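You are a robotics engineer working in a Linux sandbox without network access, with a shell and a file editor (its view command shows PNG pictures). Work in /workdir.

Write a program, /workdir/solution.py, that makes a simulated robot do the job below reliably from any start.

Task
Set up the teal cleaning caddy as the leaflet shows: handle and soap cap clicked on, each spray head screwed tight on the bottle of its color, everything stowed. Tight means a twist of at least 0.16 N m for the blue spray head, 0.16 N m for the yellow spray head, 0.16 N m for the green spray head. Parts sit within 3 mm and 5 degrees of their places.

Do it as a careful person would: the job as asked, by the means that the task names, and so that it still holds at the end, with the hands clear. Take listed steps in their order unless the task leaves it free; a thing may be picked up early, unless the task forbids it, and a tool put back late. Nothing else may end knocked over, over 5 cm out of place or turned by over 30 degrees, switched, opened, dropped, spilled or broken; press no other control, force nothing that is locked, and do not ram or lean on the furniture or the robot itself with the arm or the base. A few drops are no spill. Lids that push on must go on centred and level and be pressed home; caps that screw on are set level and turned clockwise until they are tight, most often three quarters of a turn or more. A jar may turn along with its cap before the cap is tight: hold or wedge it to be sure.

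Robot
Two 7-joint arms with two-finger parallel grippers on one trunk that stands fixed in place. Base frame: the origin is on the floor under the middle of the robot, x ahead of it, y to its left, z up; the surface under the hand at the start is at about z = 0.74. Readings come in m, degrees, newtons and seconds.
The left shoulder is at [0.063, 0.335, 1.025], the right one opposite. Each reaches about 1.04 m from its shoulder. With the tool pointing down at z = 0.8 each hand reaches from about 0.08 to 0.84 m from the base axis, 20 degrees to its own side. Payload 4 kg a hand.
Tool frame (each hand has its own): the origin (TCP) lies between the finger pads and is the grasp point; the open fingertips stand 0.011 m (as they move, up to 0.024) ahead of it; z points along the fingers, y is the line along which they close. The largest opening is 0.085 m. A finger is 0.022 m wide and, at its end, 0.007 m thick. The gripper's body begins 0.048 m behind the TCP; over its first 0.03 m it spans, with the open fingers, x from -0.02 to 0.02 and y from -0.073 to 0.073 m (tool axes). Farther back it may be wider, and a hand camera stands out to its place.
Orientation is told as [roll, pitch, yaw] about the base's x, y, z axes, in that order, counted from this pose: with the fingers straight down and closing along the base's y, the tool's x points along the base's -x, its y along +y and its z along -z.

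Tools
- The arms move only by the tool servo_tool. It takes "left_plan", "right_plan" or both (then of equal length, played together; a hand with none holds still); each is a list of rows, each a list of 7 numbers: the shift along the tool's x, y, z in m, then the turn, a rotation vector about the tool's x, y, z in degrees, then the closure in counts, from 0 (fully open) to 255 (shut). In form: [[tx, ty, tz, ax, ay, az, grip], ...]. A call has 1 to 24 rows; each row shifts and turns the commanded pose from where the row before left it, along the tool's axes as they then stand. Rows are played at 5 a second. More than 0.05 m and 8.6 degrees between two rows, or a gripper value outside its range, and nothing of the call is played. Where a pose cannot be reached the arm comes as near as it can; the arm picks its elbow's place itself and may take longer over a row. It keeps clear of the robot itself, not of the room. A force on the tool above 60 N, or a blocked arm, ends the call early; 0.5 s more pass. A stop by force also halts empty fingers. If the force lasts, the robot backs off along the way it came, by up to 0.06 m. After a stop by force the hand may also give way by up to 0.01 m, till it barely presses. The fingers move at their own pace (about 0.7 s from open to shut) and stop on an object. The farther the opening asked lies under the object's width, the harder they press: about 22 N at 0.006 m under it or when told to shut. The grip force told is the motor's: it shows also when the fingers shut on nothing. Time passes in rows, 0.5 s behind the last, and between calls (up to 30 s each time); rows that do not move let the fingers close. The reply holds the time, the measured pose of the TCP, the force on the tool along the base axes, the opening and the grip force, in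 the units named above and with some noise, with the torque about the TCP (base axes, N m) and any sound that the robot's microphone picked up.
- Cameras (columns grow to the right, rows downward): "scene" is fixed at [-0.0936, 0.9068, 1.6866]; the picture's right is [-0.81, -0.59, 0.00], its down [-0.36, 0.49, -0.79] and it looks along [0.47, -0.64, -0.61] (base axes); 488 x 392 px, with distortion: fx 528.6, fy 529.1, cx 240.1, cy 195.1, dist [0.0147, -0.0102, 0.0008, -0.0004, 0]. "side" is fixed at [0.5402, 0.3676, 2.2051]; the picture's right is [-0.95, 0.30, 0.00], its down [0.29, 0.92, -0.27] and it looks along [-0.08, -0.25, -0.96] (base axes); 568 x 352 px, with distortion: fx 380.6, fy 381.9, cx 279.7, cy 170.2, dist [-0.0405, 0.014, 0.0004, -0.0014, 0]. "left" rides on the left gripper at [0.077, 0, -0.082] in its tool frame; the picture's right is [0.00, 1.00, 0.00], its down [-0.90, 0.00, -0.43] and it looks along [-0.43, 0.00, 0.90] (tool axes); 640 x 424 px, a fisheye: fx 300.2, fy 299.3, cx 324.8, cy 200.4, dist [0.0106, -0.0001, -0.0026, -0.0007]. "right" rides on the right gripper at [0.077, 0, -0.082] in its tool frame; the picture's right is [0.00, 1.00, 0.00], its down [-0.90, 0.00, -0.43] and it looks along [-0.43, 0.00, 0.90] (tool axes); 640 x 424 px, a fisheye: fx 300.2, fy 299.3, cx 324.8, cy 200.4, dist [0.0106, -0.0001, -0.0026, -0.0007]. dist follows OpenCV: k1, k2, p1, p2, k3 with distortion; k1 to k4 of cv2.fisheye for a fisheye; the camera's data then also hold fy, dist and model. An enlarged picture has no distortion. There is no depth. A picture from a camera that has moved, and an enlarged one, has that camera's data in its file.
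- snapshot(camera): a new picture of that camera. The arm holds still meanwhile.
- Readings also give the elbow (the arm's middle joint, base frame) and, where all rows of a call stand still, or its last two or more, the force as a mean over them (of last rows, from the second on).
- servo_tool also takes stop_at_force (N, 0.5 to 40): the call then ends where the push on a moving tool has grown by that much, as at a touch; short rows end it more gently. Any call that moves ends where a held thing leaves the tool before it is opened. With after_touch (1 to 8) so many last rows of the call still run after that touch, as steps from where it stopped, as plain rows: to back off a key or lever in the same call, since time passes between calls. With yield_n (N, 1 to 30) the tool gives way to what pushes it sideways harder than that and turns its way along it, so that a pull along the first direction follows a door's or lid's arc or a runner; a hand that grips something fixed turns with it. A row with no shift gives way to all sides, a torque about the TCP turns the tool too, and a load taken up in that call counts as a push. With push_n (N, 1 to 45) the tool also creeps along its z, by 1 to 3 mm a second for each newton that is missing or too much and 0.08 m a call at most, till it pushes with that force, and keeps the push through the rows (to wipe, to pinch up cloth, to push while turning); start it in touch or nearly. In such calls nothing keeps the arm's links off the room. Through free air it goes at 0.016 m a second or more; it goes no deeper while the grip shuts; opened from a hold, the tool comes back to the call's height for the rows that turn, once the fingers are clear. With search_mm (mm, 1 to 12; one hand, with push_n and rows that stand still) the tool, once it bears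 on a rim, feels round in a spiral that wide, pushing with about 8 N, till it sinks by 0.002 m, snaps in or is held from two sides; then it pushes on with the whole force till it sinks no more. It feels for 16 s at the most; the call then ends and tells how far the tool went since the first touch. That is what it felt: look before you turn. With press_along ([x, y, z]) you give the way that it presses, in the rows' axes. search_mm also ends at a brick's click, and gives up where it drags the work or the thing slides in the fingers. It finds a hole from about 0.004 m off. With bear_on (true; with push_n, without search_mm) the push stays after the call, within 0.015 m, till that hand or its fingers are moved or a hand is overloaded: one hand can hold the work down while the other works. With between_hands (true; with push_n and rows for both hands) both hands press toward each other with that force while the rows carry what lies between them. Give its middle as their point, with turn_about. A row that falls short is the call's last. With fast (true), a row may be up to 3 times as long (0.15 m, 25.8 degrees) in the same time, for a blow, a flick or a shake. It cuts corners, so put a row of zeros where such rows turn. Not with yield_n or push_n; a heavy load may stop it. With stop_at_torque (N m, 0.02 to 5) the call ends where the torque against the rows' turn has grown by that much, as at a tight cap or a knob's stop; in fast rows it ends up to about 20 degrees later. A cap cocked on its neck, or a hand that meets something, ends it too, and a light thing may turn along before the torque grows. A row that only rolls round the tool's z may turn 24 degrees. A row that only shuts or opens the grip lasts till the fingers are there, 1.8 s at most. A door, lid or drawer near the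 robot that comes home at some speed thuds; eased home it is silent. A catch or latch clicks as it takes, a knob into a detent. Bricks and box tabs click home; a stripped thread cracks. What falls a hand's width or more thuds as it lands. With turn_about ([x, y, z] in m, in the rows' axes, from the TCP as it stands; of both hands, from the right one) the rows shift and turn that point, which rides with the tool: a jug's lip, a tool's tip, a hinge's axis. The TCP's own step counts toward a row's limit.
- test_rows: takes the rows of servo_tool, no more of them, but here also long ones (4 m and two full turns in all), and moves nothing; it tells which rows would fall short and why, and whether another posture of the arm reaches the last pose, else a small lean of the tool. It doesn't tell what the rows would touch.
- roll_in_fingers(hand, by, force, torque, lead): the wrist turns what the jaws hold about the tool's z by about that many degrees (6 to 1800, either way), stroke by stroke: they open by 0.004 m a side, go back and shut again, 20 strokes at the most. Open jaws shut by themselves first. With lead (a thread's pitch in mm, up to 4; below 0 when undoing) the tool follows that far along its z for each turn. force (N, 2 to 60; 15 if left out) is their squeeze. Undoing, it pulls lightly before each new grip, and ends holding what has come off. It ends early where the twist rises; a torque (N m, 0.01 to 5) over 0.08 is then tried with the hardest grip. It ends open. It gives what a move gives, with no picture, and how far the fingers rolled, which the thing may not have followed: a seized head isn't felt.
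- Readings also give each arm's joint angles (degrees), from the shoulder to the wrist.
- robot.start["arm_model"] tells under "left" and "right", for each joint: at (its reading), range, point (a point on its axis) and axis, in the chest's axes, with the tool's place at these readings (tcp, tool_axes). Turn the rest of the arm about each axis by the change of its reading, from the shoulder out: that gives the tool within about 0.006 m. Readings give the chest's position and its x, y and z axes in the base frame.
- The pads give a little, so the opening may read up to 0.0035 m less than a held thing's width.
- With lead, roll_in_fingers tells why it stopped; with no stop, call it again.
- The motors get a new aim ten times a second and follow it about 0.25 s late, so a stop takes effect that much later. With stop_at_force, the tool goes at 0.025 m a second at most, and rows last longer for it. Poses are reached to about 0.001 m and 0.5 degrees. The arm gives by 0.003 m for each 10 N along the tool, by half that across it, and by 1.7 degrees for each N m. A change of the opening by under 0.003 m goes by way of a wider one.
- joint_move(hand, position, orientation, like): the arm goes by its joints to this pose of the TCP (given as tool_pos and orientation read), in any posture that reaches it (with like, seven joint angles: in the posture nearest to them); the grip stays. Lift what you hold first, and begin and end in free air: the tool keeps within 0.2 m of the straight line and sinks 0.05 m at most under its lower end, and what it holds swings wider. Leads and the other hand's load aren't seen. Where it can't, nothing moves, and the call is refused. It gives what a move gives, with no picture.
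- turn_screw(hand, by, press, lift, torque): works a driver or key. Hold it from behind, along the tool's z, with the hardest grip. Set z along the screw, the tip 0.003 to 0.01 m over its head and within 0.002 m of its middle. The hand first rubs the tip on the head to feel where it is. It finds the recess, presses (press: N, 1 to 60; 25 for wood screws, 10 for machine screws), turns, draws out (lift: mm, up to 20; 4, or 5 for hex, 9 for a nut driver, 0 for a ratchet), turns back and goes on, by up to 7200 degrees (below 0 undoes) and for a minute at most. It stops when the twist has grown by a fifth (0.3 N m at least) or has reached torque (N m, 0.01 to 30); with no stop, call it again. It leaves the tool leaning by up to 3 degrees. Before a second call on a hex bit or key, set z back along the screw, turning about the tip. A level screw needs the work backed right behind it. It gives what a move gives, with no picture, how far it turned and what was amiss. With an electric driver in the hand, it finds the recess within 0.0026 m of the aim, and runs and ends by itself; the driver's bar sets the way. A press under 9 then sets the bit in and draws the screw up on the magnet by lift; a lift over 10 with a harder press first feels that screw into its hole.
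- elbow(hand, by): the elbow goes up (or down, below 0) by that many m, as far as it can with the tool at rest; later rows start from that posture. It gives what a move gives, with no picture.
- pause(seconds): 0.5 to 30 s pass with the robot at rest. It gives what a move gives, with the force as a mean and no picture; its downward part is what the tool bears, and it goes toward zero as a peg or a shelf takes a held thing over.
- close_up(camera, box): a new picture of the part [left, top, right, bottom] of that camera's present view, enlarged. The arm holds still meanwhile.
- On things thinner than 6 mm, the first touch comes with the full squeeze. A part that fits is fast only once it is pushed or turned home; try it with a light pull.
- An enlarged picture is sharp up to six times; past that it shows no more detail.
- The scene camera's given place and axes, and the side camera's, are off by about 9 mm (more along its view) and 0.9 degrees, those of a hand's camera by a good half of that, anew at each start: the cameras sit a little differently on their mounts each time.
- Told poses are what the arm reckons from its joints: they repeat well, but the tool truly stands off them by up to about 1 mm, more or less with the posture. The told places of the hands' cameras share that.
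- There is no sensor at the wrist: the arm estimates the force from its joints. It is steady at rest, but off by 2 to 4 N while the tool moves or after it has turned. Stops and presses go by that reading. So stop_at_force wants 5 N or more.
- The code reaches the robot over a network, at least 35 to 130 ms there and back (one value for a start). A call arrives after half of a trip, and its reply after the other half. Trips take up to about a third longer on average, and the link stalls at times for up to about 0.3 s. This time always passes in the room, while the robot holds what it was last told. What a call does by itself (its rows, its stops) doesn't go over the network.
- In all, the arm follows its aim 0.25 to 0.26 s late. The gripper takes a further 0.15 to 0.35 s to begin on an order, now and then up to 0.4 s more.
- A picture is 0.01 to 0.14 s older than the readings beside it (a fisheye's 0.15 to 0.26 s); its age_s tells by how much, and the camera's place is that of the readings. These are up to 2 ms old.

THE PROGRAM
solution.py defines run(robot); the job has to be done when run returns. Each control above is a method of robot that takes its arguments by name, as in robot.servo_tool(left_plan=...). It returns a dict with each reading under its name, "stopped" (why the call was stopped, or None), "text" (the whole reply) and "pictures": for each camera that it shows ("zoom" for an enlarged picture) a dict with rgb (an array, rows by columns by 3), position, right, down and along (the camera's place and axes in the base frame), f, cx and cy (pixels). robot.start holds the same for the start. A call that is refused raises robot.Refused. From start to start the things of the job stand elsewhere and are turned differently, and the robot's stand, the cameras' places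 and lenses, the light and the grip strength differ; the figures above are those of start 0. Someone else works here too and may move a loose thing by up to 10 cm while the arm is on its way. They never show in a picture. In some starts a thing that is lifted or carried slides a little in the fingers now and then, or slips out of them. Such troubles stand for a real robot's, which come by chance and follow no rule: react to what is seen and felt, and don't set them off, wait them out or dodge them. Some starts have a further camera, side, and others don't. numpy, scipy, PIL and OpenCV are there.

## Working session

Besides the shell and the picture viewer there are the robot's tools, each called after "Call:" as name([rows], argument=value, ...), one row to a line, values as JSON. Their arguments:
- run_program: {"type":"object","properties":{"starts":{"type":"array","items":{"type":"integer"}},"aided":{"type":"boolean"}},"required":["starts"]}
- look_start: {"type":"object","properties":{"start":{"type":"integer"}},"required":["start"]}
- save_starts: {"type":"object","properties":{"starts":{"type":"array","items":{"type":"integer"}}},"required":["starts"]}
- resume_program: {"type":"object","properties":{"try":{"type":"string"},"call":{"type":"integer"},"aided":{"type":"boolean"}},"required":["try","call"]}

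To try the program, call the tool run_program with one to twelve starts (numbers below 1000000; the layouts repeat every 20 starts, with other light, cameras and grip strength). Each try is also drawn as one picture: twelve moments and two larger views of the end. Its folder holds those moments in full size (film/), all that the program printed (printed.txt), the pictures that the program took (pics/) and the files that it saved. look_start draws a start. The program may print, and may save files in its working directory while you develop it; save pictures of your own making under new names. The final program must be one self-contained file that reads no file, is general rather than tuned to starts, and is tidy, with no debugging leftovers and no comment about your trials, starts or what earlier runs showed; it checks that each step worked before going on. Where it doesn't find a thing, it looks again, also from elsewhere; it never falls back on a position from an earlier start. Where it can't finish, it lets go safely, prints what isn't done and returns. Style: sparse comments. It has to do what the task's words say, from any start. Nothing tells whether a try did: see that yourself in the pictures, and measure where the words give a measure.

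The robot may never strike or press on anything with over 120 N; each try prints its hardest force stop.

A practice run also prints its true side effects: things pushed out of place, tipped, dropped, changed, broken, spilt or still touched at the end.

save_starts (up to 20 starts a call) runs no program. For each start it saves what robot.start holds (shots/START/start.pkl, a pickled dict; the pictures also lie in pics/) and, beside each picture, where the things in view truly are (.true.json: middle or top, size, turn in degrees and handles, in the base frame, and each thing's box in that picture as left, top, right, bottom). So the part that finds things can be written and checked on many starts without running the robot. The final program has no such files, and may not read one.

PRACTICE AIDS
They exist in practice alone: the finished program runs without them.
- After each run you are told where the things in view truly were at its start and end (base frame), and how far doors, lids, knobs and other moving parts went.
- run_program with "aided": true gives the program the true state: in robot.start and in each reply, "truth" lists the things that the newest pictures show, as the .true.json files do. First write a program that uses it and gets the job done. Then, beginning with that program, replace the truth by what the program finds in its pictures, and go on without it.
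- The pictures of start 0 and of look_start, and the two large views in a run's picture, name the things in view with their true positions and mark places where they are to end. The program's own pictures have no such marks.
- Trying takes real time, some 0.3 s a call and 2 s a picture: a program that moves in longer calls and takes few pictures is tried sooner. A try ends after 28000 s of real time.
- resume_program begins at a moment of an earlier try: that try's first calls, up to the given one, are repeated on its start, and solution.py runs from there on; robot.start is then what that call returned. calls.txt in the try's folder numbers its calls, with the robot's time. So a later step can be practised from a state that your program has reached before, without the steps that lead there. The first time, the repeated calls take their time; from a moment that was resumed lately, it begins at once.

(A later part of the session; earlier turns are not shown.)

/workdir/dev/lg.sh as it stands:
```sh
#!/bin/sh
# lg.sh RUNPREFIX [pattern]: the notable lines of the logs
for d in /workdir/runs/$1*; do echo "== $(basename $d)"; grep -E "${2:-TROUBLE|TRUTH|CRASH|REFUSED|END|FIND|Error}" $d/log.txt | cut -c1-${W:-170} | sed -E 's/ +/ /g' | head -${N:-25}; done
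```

Call:
run_program(starts=[30,38,39,34,35,37,51,45], aided=true)

```text
start 30: the program ran to its end; ended at 1010 s after 559 calls; force stops 0; side effects: kit blue head on the floor; picture: runs/034_start30/film.png
truly, at the start (base frame, m): cleaning caddy middle [0.622, 0.007, 0.77], turned 88.0 degrees; blue spray bottle middle [0.591, 0.293, 0.808], turned 61.0 degrees; yellow spray bottle middle [0.425, 0.244, 0.808], turned 173.0 degrees; green spray bottle middle [0.533, 0.193, 0.808], turned -91.0 degrees; dryer sheet box middle [0.605, -0.417, 0.79], turned 179.0 degrees; eraser pad middle [0.579, -0.193, 0.787], turned 60.0 degrees; soap bottle middle [0.471, 0.097, 0.791], turned 67.0 degrees; trash bag roll middle [0.47, 0.015, 0.787], turned -122.0 degrees; scrub brush middle [0.653, -0.211, 0.789], turned 177.0 degrees; caddy handle middle [0.616, -0.324, 0.826], turned -10.0 degrees; blue spray head middle [0.582, 0.407, 0.84], turned -83.0 degrees; yellow spray head middle [0.666, 0.418, 0.84], turned -83.0 degrees; green spray head middle [0.75, 0.428, 0.84], turned -83.0 degrees; soap cap middle [0.484, -0.185, 0.75], turned -110.0 degrees; drying stand middle [0.668, 0.404, 0.8], turned -83.0 degrees; slotted holder middle [0.617, -0.322, 0.758], turned -100.0 degrees
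truly, at the end (base frame, m): cleaning caddy middle [0.616, 0.001, 0.77], turned 86.0 degrees; blue spray bottle middle [0.565, -0.077, 0.812], turned 83.0 degrees; yellow spray bottle middle [0.568, 0.004, 0.812], turned -157.0 degrees; green spray bottle middle [0.573, 0.087, 0.812], turned -95.0 degrees; dryer sheet box middle [0.605, -0.417, 0.79], turned 179.0 degrees; eraser pad middle [0.579, -0.193, 0.787], turned 60.0 degrees; soap bottle middle [0.47, 0.098, 0.791], turned 73.0 degrees; trash bag roll middle [0.47, 0.015, 0.787], turned -122.0 degrees; scrub brush middle [0.653, -0.211, 0.789], turned 177.0 degrees; caddy handle middle [0.616, 0.001, 0.825], turned 87.0 degrees; blue spray head middle [-0.486, -0.2, 0.023], turned -49.0 degrees; yellow spray head middle [0.666, 0.418, 0.84], turned -83.0 degrees; green spray head middle [0.75, 0.428, 0.84], turned -83.0 degrees; soap cap middle [0.484, -0.185, 0.75], turned -110.0 degrees; slotted holder middle [0.615, -0.326, 0.758], turned -100.0 degrees
CRASH

start 38: the program ran to its end; ended at 2001 s after 959 calls; force stops 0; side effects: none; picture: runs/034_start38/film.png
truly, at the start (base frame, m): cleaning caddy middle [0.611, -0.085, 0.77], turned -90.0 degrees; blue spray bottle middle [0.543, 0.098, 0.808], turned 69.0 degrees; yellow spray bottle middle [0.819, 0.265, 0.808], turned -91.0 degrees; green spray bottle middle [0.465, -0.238, 0.808], turned -172.0 degrees; dryer sheet box middle [0.591, -0.388, 0.79], turned 128.0 degrees; eraser pad middle [0.658, -0.274, 0.787], turned -46.0 degrees; soap bottle middle [0.445, -0.067, 0.791], turned 151.0 degrees; trash bag roll middle [0.537, -0.306, 0.787], turned 116.0 degrees; scrub brush middle [0.756, -0.376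, 0.789], turned 8.0 degrees; caddy handle middle [0.602, -0.496, 0.826], turned 1.0 degrees; blue spray head middle [0.539, 0.224, 0.84], turned -72.0 degrees; yellow spray head middle [0.62, 0.251, 0.84], turned -72.0 degrees; green spray head middle [0.7, 0.278, 0.84], turned -72.0 degrees; soap cap middle [0.599, -0.613, 0.75], turned -47.0 degrees; drying stand middle [0.624, 0.238, 0.8], turned -72.0 degrees; slotted holder middle [0.601, -0.494, 0.758], turned -89.0 degrees
truly, at the end (base frame, m): cleaning caddy middle [0.61, -0.067, 0.77], turned -93.0 degrees; blue spray bottle middle [0.662, 0.014, 0.812], turned 60.0 degrees; yellow spray bottle middle [0.658, -0.069, 0.812], turned -71.0 degrees; green spray bottle middle [0.654, -0.151, 0.812], turned -166.0 degrees; dryer sheet box middle [0.564, 0.026, 0.794], turned -93.0 degrees; eraser pad middle [0.561, -0.035, 0.791], turned -93.0 degrees; soap bottle middle [0.558, -0.082, 0.795], turned 129.0 degrees; trash bag roll middle [0.557, -0.127, 0.791], turned 174.0 degrees; scrub brush middle [0.555, -0.172, 0.793], turned 81.0 degrees; caddy handle middle [0.61, -0.067, 0.825], turned 87.0 degrees; blue spray head middle [0.675, 0.013, 0.845], turned 177.0 degrees; yellow spray head middle [0.672, -0.069, 0.845], turned 177.0 degrees; green spray head middle [0.667, -0.151, 0.845], turned 178.0 degrees; soap cap middle [0.558, -0.082, 0.844], turned -20.0 degrees; slotted holder middle [0.601, -0.495, 0.758], turned -89.0 degrees
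The caddy is set up.

start 39: the program ran to its end; ended at 2103 s after 946 calls; force stops 0; side effects: kit yellow head is still touched; picture: runs/034_start39/film.png
truly, at the start (base frame, m): cleaning caddy middle [0.549, 0.015, 0.77], turned -175.0 degrees; blue spray bottle middle [0.4, 0.232, 0.808], turned -100.0 degrees; yellow spray bottle middle [0.686, 0.232, 0.808], turned -96.0 degrees; green spray bottle middle [0.591, 0.203, 0.808], turned -144.0 degrees; dryer sheet box middle [0.436, -0.159, 0.79], turned -89.0 degrees; eraser pad middle [0.64, -0.129, 0.787], turned 123.0 degrees; soap bottle middle [0.622, -0.295, 0.791], turned 99.0 degrees; trash bag roll middle [0.496, -0.295, 0.787], turned 3.0 degrees; scrub brush middle [0.517, -0.41, 0.789], turned -33.0 degrees; caddy handle middle [0.647, -0.477, 0.826], turned -2.0 degrees; blue spray head middle [0.456, 0.374, 0.84], turned -97.0 degrees; yellow spray head middle [0.541, 0.364, 0.84], turned -97.0 degrees; green spray head middle [0.625, 0.353, 0.84], turned -97.0 degrees; soap cap middle [0.577, -0.221, 0.75], turned -9.0 degrees
truly, at the end (base frame, m): cleaning caddy middle [0.551, 0.011, 0.77], turned -175.0 degrees; blue spray bottle middle [0.637, -0.029, 0.812], turned -147.0 degrees; yellow spray bottle middle [0.555, -0.036, 0.812], turned -143.0 degrees; green spray bottle middle [0.474, -0.044, 0.812], turned 178.0 degrees; dryer sheet box middle [0.637, 0.069, 0.794], turned 6.0 degrees; eraser pad middle [0.577, 0.065, 0.791], turned -175.0 degrees; soap bottle middle [0.529, 0.059, 0.795], turned 179.0 degrees; trash bag roll middle [0.484, 0.056, 0.791], turned -21.0 degrees; scrub brush middle [0.44, 0.051, 0.793], turned -111.0 degrees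; caddy handle middle [0.551, 0.011, 0.825], turned 5.0 degrees; blue spray head middle [0.638, -0.042, 0.845], turned 95.0 degrees; yellow spray head middle [0.432, 0.526, 1.078], turned -152.0 degrees; green spray head middle [0.475, -0.057, 0.845], turned 95.0 degrees; soap cap middle [0.529, 0.059, 0.844], turned 41.0 degrees; leaflet middle [0.835, -0.035, 0.873], turned -90.0 degrees; drying stand middle [0.526, 0.322, 0.8], turned -84.0 degrees
CRASH

start 34: the program ran to its end; ended at 1795 s after 864 calls; force stops 0; side effects: none; picture: runs/034_start34/film.png
truly, at the start (base frame, m): cleaning caddy middle [0.54, 0.037, 0.77], turned -89.0 degrees; blue spray bottle middle [0.423, 0.288, 0.808], turned 48.0 degrees; yellow spray bottle middle [0.684, 0.066, 0.808], turned -76.0 degrees; green spray bottle middle [0.391, 0.169, 0.808], turned -143.0 degrees; dryer sheet box middle [0.497, -0.498, 0.79], turned 71.0 degrees; eraser pad middle [0.409, -0.181, 0.787], turned -115.0 degrees; soap bottle middle [0.434, -0.377, 0.791], turned 99.0 degrees; trash bag roll middle [0.572, -0.204, 0.787], turned 24.0 degrees; scrub brush middle [0.684, -0.052, 0.789], turned -38.0 degrees; caddy handle middle [0.556, -0.317, 0.826], turned 4.0 degrees; blue spray head middle [0.546, 0.351, 0.84], turned -80.0 degrees; yellow spray head middle [0.63, 0.366, 0.84], turned -80.0 degrees; green spray head middle [0.713, 0.381, 0.84], turned -80.0 degrees; soap cap middle [0.827, -0.284, 0.75], turned -153.0 degrees; slotted holder middle [0.556, -0.316, 0.758], turned -86.0 degrees; drying stand middle [0.632, 0.353, 0.8], turned -80.0 degrees
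truly, at the end (base frame, m): cleaning caddy middle [0.577, 0.122, 0.77], turned -90.0 degrees; blue spray bottle middle [0.626, 0.204, 0.812], turned 26.0 degrees; yellow spray bottle middle [0.626, 0.122, 0.812], turned -53.0 degrees; green spray bottle middle [0.625, 0.041, 0.812], turned 166.0 degrees; dryer sheet box middle [0.527, 0.213, 0.794], turned -90.0 degrees; eraser pad middle [0.527, 0.153, 0.791], turned -90.0 degrees; soap bottle middle [0.527, 0.107, 0.795], turned 129.0 degrees; trash bag roll middle [0.528, 0.059, 0.791], turned 69.0 degrees; scrub brush middle [0.525, 0.015, 0.793], turned 51.0 degrees; caddy handle middle [0.577, 0.122, 0.825], turned 90.0 degrees; blue spray head middle [0.639, 0.204, 0.845], turned -180.0 degrees; yellow spray head middle [0.639, 0.122, 0.845], turned -180.0 degrees; green spray head middle [0.638, 0.042, 0.845], turned -179.0 degrees; soap cap middle [0.527, 0.107, 0.844], turned -108.0 degrees
The caddy is set up.

start 35: the program ran to its end; ended at 145 s after 68 calls; force stops 0; side effects: kit blue on the floor; picture: runs/034_start35/film.png
truly, at the start (base frame, m): cleaning caddy middle [0.536, 0.031, 0.77], turned -84.0 degrees; blue spray bottle middle [0.36, 0.117, 0.808], turned 178.0 degrees; yellow spray bottle middle [0.382, 0.222, 0.808], turned -109.0 degrees; green spray bottle middle [0.324, 0.365, 0.808], turned 39.0 degrees; dryer sheet box middle [0.554, -0.21, 0.79], turned -6.0 degrees; eraser pad middle [0.414, -0.195, 0.787], turned -14.0 degrees; soap bottle middle [0.34, -0.22, 0.791], turned 114.0 degrees; trash bag roll middle [0.572, -0.152, 0.787], turned 70.0 degrees; scrub brush middle [0.562, -0.328, 0.789], turned 71.0 degrees; caddy handle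 middle [0.525, -0.422, 0.826], turned 9.0 degrees; blue spray head middle [0.454, 0.372, 0.84], turned -80.0 degrees; yellow spray head middle [0.538, 0.386, 0.84], turned -80.0 degrees; green spray head middle [0.622, 0.4, 0.84], turned -80.0 degrees; soap cap middle [0.481, -0.287, 0.75], turned 159.0 degrees; drying stand middle [0.54, 0.373, 0.8], turned -80.0 degrees
truly, at the end (base frame, m): cleaning caddy middle [0.536, 0.031, 0.77], turned -84.0 degrees; blue spray bottle middle [0.815, -0.507, 0.026], turned 138.0 degrees; yellow spray bottle middle [0.382, 0.222, 0.808], turned -109.0 degrees; green spray bottle middle [0.324, 0.365, 0.808], turned 39.0 degrees; dryer sheet box middle [0.554, -0.21, 0.79], turned -6.0 degrees; eraser pad middle [0.414, -0.195, 0.787], turned -14.0 degrees; soap bottle middle [0.34, -0.22, 0.791], turned 114.0 degrees; trash bag roll middle [0.572, -0.152, 0.787], turned 70.0 degrees; scrub brush middle [0.562, -0.328, 0.789], turned 71.0 degrees; caddy handle middle [0.536, 0.031, 0.825], turned 95.0 degrees; blue spray head middle [0.454, 0.372, 0.84], turned -80.0 degrees; yellow spray head middle [0.538, 0.386, 0.84], turned -80.0 degrees; green spray head middle [0.622, 0.4, 0.84], turned -80.0 degrees; soap cap middle [0.481, -0.287, 0.75], turned 159.0 degrees; leaflet middle [0.773, -0.048, 0.873], turned -90.0 degrees; drying stand middle [0.54, 0.373, 0.8], turned -80.0 degrees
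CRASH

start 37: the program ran to its end; ended at 1212 s after 648 calls; force stops 0; side effects: none; picture: runs/034_start37/film.png
truly, at the start (base frame, m): cleaning caddy middle [0.533, -0.11, 0.77], turned -87.0 degrees; blue spray bottle middle [0.557, 0.377, 0.808], turned 10.0 degrees; yellow spray bottle middle [0.599, 0.155, 0.808], turned 62.0 degrees; green spray bottle middle [0.337, 0.068, 0.808], turned 29.0 degrees; dryer sheet box middle [0.387, -0.218, 0.79], turned -123.0 degrees; eraser pad middle [0.355, -0.385, 0.787], turned -16.0 degrees; soap bottle middle [0.439, 0.091, 0.791], turned -8.0 degrees; trash bag roll middle [0.729, -0.38, 0.787], turned 113.0 degrees; scrub brush middle [0.659, -0.37, 0.789], turned -79.0 degrees; caddy handle middle [0.548, -0.532, 0.826], turned -9.0 degrees; blue spray head middle [0.381, 0.287, 0.84], turned -95.0 degrees; yellow spray head middle [0.466, 0.28, 0.84], turned -95.0 degrees; green spray head middle [0.55, 0.272, 0.84], turned -95.0 degrees; soap cap middle [0.531, -0.304, 0.75], turned -31.0 degrees; drying stand middle [0.464, 0.266, 0.8], turned -95.0 degrees
truly, at the end (base frame, m): cleaning caddy middle [0.533, -0.106, 0.77], turned -87.0 degrees; blue spray bottle middle [0.576, -0.022, 0.812], turned -31.0 degrees; yellow spray bottle middle [0.581, -0.102, 0.812], turned 18.0 degrees; green spray bottle middle [0.584, -0.184, 0.812], turned 17.0 degrees; dryer sheet box middle [0.477, -0.019, 0.794], turned -87.0 degrees; eraser pad middle [0.482, -0.078, 0.791], turned -87.0 degrees; soap bottle middle [0.484, -0.124, 0.795], turned -19.0 degrees; trash bag roll middle [0.487, -0.171, 0.791], turned 176.0 degrees; scrub brush middle [0.49, -0.216, 0.793],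 turned -1.0 degrees; caddy handle middle [0.533, -0.106, 0.825], turned 93.0 degrees; blue spray head middle [0.589, -0.022, 0.845], turned -177.0 degrees; yellow spray head middle [0.594, -0.101, 0.845], turned -177.0 degrees; green spray head middle [0.597, -0.183, 0.845], turned -176.0 degrees; soap cap middle [0.484, -0.124, 0.844], turned -25.0 degrees; slotted holder middle [0.548, -0.531, 0.758], turned -99.0 degrees
The caddy is set up.

start 51: the program ran to its end; ended at 2101 s after 898 calls; force stops 0; side effects: none; picture: runs/034_start51/film.png
truly, at the start (base frame, m): cleaning caddy middle [0.556, 0.108, 0.77], turned -94.0 degrees; blue spray bottle middle [0.813, 0.468, 0.808], turned -49.0 degrees; yellow spray bottle middle [0.401, 0.124, 0.808], turned -21.0 degrees; green spray bottle middle [0.579, 0.357, 0.808], turned -178.0 degrees; dryer sheet box middle [0.739, -0.168, 0.79], turned -137.0 degrees; eraser pad middle [0.433, -0.101, 0.787], turned 126.0 degrees; soap bottle middle [0.439, -0.203, 0.791], turned -178.0 degrees; trash bag roll middle [0.547, -0.404, 0.787], turned 27.0 degrees; scrub brush middle [0.699, -0.02, 0.789], turned -85.0 degrees; caddy handle middle [0.534, -0.294, 0.826], turned 0.0 degrees; blue spray head middle [0.475, 0.463, 0.84], turned -88.0 degrees; yellow spray head middle [0.56, 0.466, 0.84], turned -88.0 degrees; green spray head middle [0.645, 0.468, 0.84], turned -88.0 degrees; soap cap middle [0.663, -0.111, 0.75], turned -136.0 degrees; drying stand middle [0.56, 0.453, 0.8], turned -88.0 degrees; slotted holder middle [0.534, -0.293, 0.758], turned -90.0 degrees
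truly, at the end (base frame, m): cleaning caddy middle [0.557, 0.11, 0.77], turned -95.0 degrees; blue spray bottle middle [0.613, 0.188, 0.812], turned -72.0 degrees; yellow spray bottle middle [0.605, 0.106, 0.812], turned 1.0 degrees; green spray bottle middle [0.598, 0.025, 0.812], turned 160.0 degrees; dryer sheet box middle [0.515, 0.206, 0.794], turned -96.0 degrees; eraser pad middle [0.511, 0.146, 0.791], turned 85.0 degrees; soap bottle middle [0.507, 0.098, 0.795], turned -168.0 degrees; trash bag roll middle [0.502, 0.052, 0.791], turned 97.0 degrees; scrub brush middle [0.699, -0.02, 0.789], turned -85.0 degrees; caddy handle middle [0.557, 0.11, 0.825], turned 85.0 degrees; blue spray head middle [0.541, -0.141, 0.763], turned -106.0 degrees; yellow spray head middle [0.618, 0.105, 0.845], turned 175.0 degrees; green spray head middle [0.611, 0.024, 0.845], turned 175.0 degrees; soap cap middle [0.507, 0.098, 0.844], turned -156.0 degrees; drying stand middle [0.56, 0.453, 0.8], turned -88.0 degrees; slotted holder middle [0.534, -0.293, 0.758], turned -90.0 degrees
CRASH

start 45: the program ran to its end; ended at 88 s after 34 calls; force stops 0; side effects: kit soap cap on the floor; picture: runs/034_start45/film.png
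truly, at the start (base frame, m): cleaning caddy middle [0.579, 0.045, 0.77], turned 88.0 degrees; blue spray bottle middle [0.417, 0.074, 0.808], turned 82.0 degrees; yellow spray bottle middle [0.733, 0.337, 0.808], turned -90.0 degrees; green spray bottle middle [0.412, 0.236, 0.808], turned 161.0 degrees; dryer sheet box middle [0.68, -0.241, 0.79], turned 148.0 degrees; eraser pad middle [0.6, -0.241, 0.787], turned -145.0 degrees; soap bottle middle [0.409, -0.107, 0.791], turned -138.0 degrees; trash bag roll middle [0.43, -0.026, 0.787], turned 148.0 degrees; scrub brush middle [0.454, -0.51, 0.789], turned 126.0 degrees; caddy handle middle [0.667, -0.371, 0.826], turned -2.0 degrees; blue spray head middle [0.476, 0.378, 0.84], turned -90.0 degrees; yellow spray head middle [0.561, 0.378, 0.84], turned -90.0 degrees; green spray head middle [0.646, 0.378, 0.84], turned -90.0 degrees; soap cap middle [0.461, -0.28, 0.75], turned -61.0 degrees; drying stand middle [0.561, 0.365, 0.8], turned -90.0 degrees; leaflet middle [0.831, 0.026, 0.873], turned -89.0 degrees
truly, at the end (base frame, m): cleaning caddy middle [0.579, 0.045, 0.77], turned 88.0 degrees; blue spray bottle middle [0.417, 0.074, 0.808], turned 82.0 degrees; yellow spray bottle middle [0.733, 0.337, 0.808], turned -90.0 degrees; green spray bottle middle [0.412, 0.236, 0.808], turned 161.0 degrees; dryer sheet box middle [0.68, -0.24, 0.79], turned 146.0 degrees; eraser pad middle [0.648, -0.176, 0.752], turned 38.0 degrees; soap bottle middle [0.409, -0.107, 0.791], turned -138.0 degrees; trash bag roll middle [0.43, -0.026, 0.787], turned 148.0 degrees; scrub brush middle [0.454, -0.51, 0.789], turned 126.0 degrees; caddy handle middle [0.529, -0.332, 0.77], turned 7.0 degrees; blue spray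 head middle [0.476, 0.378, 0.84], turned -90.0 degrees; yellow spray head middle [0.561, 0.378, 0.84], turned -90.0 degrees; green spray head middle [0.646, 0.378, 0.84], turned -90.0 degrees; soap cap middle [-0.196, -0.368, 0.013], turned -118.0 degrees; slotted holder middle [0.667, -0.37, 0.758], turned -92.0 degrees; drying stand middle [0.561, 0.365, 0.8], turned -90.0 degrees
CRASH
```

```bash
cd /workdir; N=40 W=135 sh dev/lg.sh 034 'TROUBLE|DROPPED|CRASH|REFUSED|TEST|UNWIND|UNHEM|STRAIGHTEN|SET_ASIDE|Error' | sed -E 's/; the commanded.*//; s/TROUBLE //; s/stopped in row/row/' | grep -v 'forced drop'
```

```text
== 034_start30
 27 77 DROPPED handle frac 0.43 [ 550.1 -310. 888.5] lowest 808
 28 79 the handle isn't where it was
 64 141 the handle has slid
 190 330 DROPPED blue head frac 0.74 [529.8 19.7 968.8] lowest 888
 191 332 the blue head isn't where it was
 283 521 the blue head didn't go in
 287 526 TEST right hand would fall short: row 10, 11, 12 (row 10: the arm would meet the robot's body; short by 0.062 m and 17.0 d
 288 526 TEST right hand would fall short: row 9, 10, 11, 12 (row 9: the arm would meet the robot's body; short by 0.022 m and 6.0 
 289 526 TEST right hand would fall short: row 10, 11 (row 10: the arm would meet the robot's body; short by 0.044 m and 13.0 degre
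 290 526 TEST right hand would fall short: row 9, 10, 11, 12, 13 (row 9: the arm would meet the robot's body; short by 0.024 m and 
 291 526 TEST right hand would fall short: row 10, 11, 12 (row 10: the arm would meet the robot's body; short by 0.066 m and 17.0 d
 292 526 TEST right hand would fall short: row 8, 9, 10, 11, 12 (row 8: the arm would meet the robot's body; short by 0.046 m and 1
 293 526 TEST right hand would fall short: row 8, 9, 10, 11, 12 (row 8: the arm would meet the robot's body; short by 0.012 m and 3
 294 526 TEST right hand would fall short: row 8, 9, 10, 11 (row 8: the arm would meet the robot's body; short by 0.045 m and 11.0 
 295 526 TEST right hand would fall short: row 9, 10, 11 (row 9: the arm would meet the robot's body; short by 0.037 m and 10.0 deg
 308 566 TEST right hand would fall short: row 9, 10, 11, 12, 13 (row 9: the arm would meet the robot's body; short by 0.026 m and 
 309 566 TEST right hand would fall short: row 9, 10, 11, 12, 13 (row 9: the arm would meet the robot's body; short by 0.017 m and 
 310 566 TEST right hand would fall short: row 9, 10 (row 9: the arm would meet the robot's body; short by 0.022 m and 6.0 degrees;
 311 566 TEST right hand would fall short: row 9 (row 9: the arm would meet the robot's body; short by 0.02 m and 6.0 degrees; anot
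 312 566 TEST right hand would fall short: row 9, 10, 11, 12, 13 (row 9: the arm would meet the robot's body; short by 0.074 m and 
 313 566 TEST right hand would fall short: row 9, 10, 11, 12, 13, 14 (row 9: the arm would meet the robot's body; short by 0.025 m 
 314 566 TEST right hand would fall short: row 10, 11, 12, 13, 14 (row 10: the arm would meet the robot's body; short by 0.02 m and
 315 566 TEST right hand would fall short: row 10, 11, 12, 13, 14 (row 10: the arm would meet the robot's body; short by 0.022 m an
 316 566 TEST right hand would fall short: row 11, 12 (row 11: the arm would meet the robot's body; short by 0.022 m and 6.0 degree
 347 633 the blue head didn't go in
 349 635 TEST right hand would fall short: row 10, 11, 12 (row 10: the arm would meet the robot's body; short by 0.064 m and 17.0 d
 350 635 TEST right hand would fall short: row 9, 10, 11, 12 (row 9: the arm would meet the robot's body; short by 0.023 m and 6.0 
 351 635 TEST right hand would fall short: row 10, 11 (row 10: the arm would meet the robot's body; short by 0.05 m and 14.0 degree
 352 635 TEST right hand would fall short: row 9, 10, 11, 12, 13 (row 9: the arm would meet the robot's body; short by 0.025 m and 
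 353 635 TEST right hand would fall short: row 10, 11, 12, 13 (row 10: the arm would meet the robot's body; short by 0.06 m and 16.
 354 635 TEST right hand would fall short: row 8, 9, 10, 11, 12 (row 8: the arm would meet the robot's body; short by 0.046 m and 1
 355 635 TEST right hand would fall short: row 8, 9, 10, 11, 12 (row 8: the arm would meet the robot's body; short by 0.01 m and 3.
 356 635 TEST right hand would fall short: row 8, 9, 10 (row 8: the arm would meet the robot's body; short by 0.041 m and 10.0 degr
 357 635 TEST right hand would fall short: row 9, 10, 11, 12 (row 9: the arm would meet the robot's body; short by 0.044 m and 12.0
 374 680 TEST right hand would fall short: row 9, 10, 11, 12, 13 (row 9: the arm would meet the robot's body; short by 0.029 m and 
 375 680 TEST right hand would fall short: row 9, 10, 11, 12, 13 (row 9: the arm would meet the robot's body; short by 0.02 m and 6
 376 680 TEST right hand would fall short: row 9, 10 (row 9: the arm would meet the robot's body; short by 0.024 m and 7.0 degrees;
 377 680 TEST right hand would fall short: row 9 (row 9: the arm would meet the robot's body; short by 0.022 m and 6.0 degrees; ano
== 034_start34
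 114 209 DROPPED green bottle frac 0.76 [591.5 -45.8 968.1] lowest 900
 115 211 the green bottle isn't where it was
 150 291 STRAIGHTEN green bottle
 162 327 the right hand fell short by 0.014 m and 6 degrees
 162 327 the green bottle isn't where it was
 382 785 the caddy isn't where it was
 441 900 DROPPED eraser frac 0.23 [ 482. -157.6 866.7] lowest 816
 442 902 the eraser isn't where it was
 474 985 the right hand fell short by 0.007 m and 2 degrees
 479 996 the eraser isn't where it was
 529 1121 the eraser is hemmed in
 530 1143 UNHEM eraser
 615 1332 SET_ASIDE left
 768 1576 the brush isn't where it was
== 034_start35
 62 137 DROPPED blue bottle frac 0.37 [484. 154.9 917.7] lowest 849
 63 139 the blue bottle isn't where it was
 68 145 CRASH Traceback (most recent call last):
 if any(t['centre'][2] < 0.5 for t in s.now.values()): raise TimeoutError('on the floor')
TimeoutError: on the floor
== 034_start37
 101 191 DROPPED yellow bottle frac 0.45 [666.1 -52.3 895.4] lowest 827
 102 193 the yellow bottle isn't where it was
 476 925 DROPPED soap frac 0.16 [412.3 17.4 896.9] lowest 846
 477 927 the soap isn't where it was
 525 1011 the soap cap isn't where it was
== 034_start38
 24 74 row 5 (right hand): the held thing left the tool
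 24 74 the handle isn't where it was
 189 339 the blue head has slid
 333 650 DROPPED green head frac 0.78 [ 639. -132.3 1012.6] lowest 932
 334 652 the green head isn't where it was
 365 720 the green head is hemmed in
 365 720 UNHEM green head
 394 812 the green head is hemmed in
 394 812 UNHEM green head
 425 909 the green head is hemmed in
 425 909 UNHEM green head
 456 999 the green head is hemmed in
 471 1050 DROPPED dryer box frac 0.45 [ 532. -197.9 877.4] lowest 823
 472 1052 the dryer box isn't where it was
 526 1178 SET_ASIDE right
 584 1278 the dryer box didn't go in
 604 1317 the caddy isn't where it was
 816 1675 UNHEM green head
== 034_start39
 88 172 DROPPED yellow bottle frac 0.57 [572.1 4.2 999.4] lowest 931
 89 174 the yellow bottle isn't where it was
 130 261 the yellow bottle is hemmed in
 130 261 UNHEM yellow bottle
 166 368 the yellow bottle is hemmed in
 166 368 UNHEM yellow bottle
 201 477 the yellow bottle is hemmed in
 201 477 UNHEM yellow bottle
 229 575 the yellow bottle is hemmed in
 269 667 row 7 (left hand): the held thing left the tool
 269 667 the blue head isn't where it was
 370 902 the green head isn't where it was
 509 1237 the dryer box has slid
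 581 1353 the soap has slid
 676 1504 DROPPED brush frac 0.25 [ 535.6 -203.3 817.7] lowest 768
 677 1506 the brush isn't where it was
 776 1714 UNHEM yellow bottle
 829 1861 SET_ASIDE left
 928 2069 the caddy isn't where it was
 946 2103 CRASH Traceback (most recent call last):
 if s.t - s.start.get('time_s', 0) > globals().get('CAP', 2100): raise TimeoutError('dev time cap')
TimeoutError: dev time cap
== 034_start45
 28 80 DROPPED handle frac 0.61 [ 481.1 -196.9 940.6] lowest 860
 29 82 the handle isn't where it was
 34 88 CRASH Traceback (most recent call last):
 if any(t['centre'][2] < 0.5 for t in s.now.values()): raise TimeoutError('on the floor')
TimeoutError: on the floor
== 034_start51
 98 189 the yellow bottle has slid
 134 253 DROPPED green bottle frac 0.09 [569.1 292.1 897.7] lowest 829
 135 255 the green bottle isn't where it was
 194 361 DROPPED blue head frac 0.39 [494.1 333.4 847. ] lowest 767
 195 363 the blue head isn't where it was
 245 502 SET_ASIDE left
 306 679 SET_ASIDE right
 364 851 SET_ASIDE right
 426 1029 SET_ASIDE right
 485 1207 SET_ASIDE right
 550 1394 SET_ASIDE right
 723 1789 the dryer box has slid
 869 2036 the brush isn't where it was
 888 2075 UNHEM brush
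 898 2101 CRASH Traceback (most recent call last):
 if s.t - s.start.get('time_s', 0) > globals().get('CAP', 2100): raise TimeoutError('dev time cap')
TimeoutError: dev time cap
```

```bash
cd /workdir && wc -l src/*.py && cat build.sh && ls runs | tail -30
```

```text
   330 src/a_shapes.py
   496 src/b_vision.py
   210 src/c_hand.py
   372 src/d_plan.py
   225 src/e_scene.py
   526 src/f_job.py
   124 src/z_debug.py
  2283 total
#!/bin/sh
# build.sh [extra files]: solution.py = src/[a-x]_*.py + extras
cd /workdir; cat src/[a-x]_*.py "$@" > solution.py; python3 -m py_compile solution.py && wc -l solution.py
028_start80
028_start88
028_start93
028_start96
029_start82
029_start84
029_start86
029_start92
030_start87
030_start89
030_start90
030_start91
031_start70
031_start71
031_start74
031_start75
031_start77
031_start78
031_start79
031_start83
032_start70
033_start70
034_start30
034_start34
034_start35
034_start37
034_start38
034_start39
034_start45
034_start51
```

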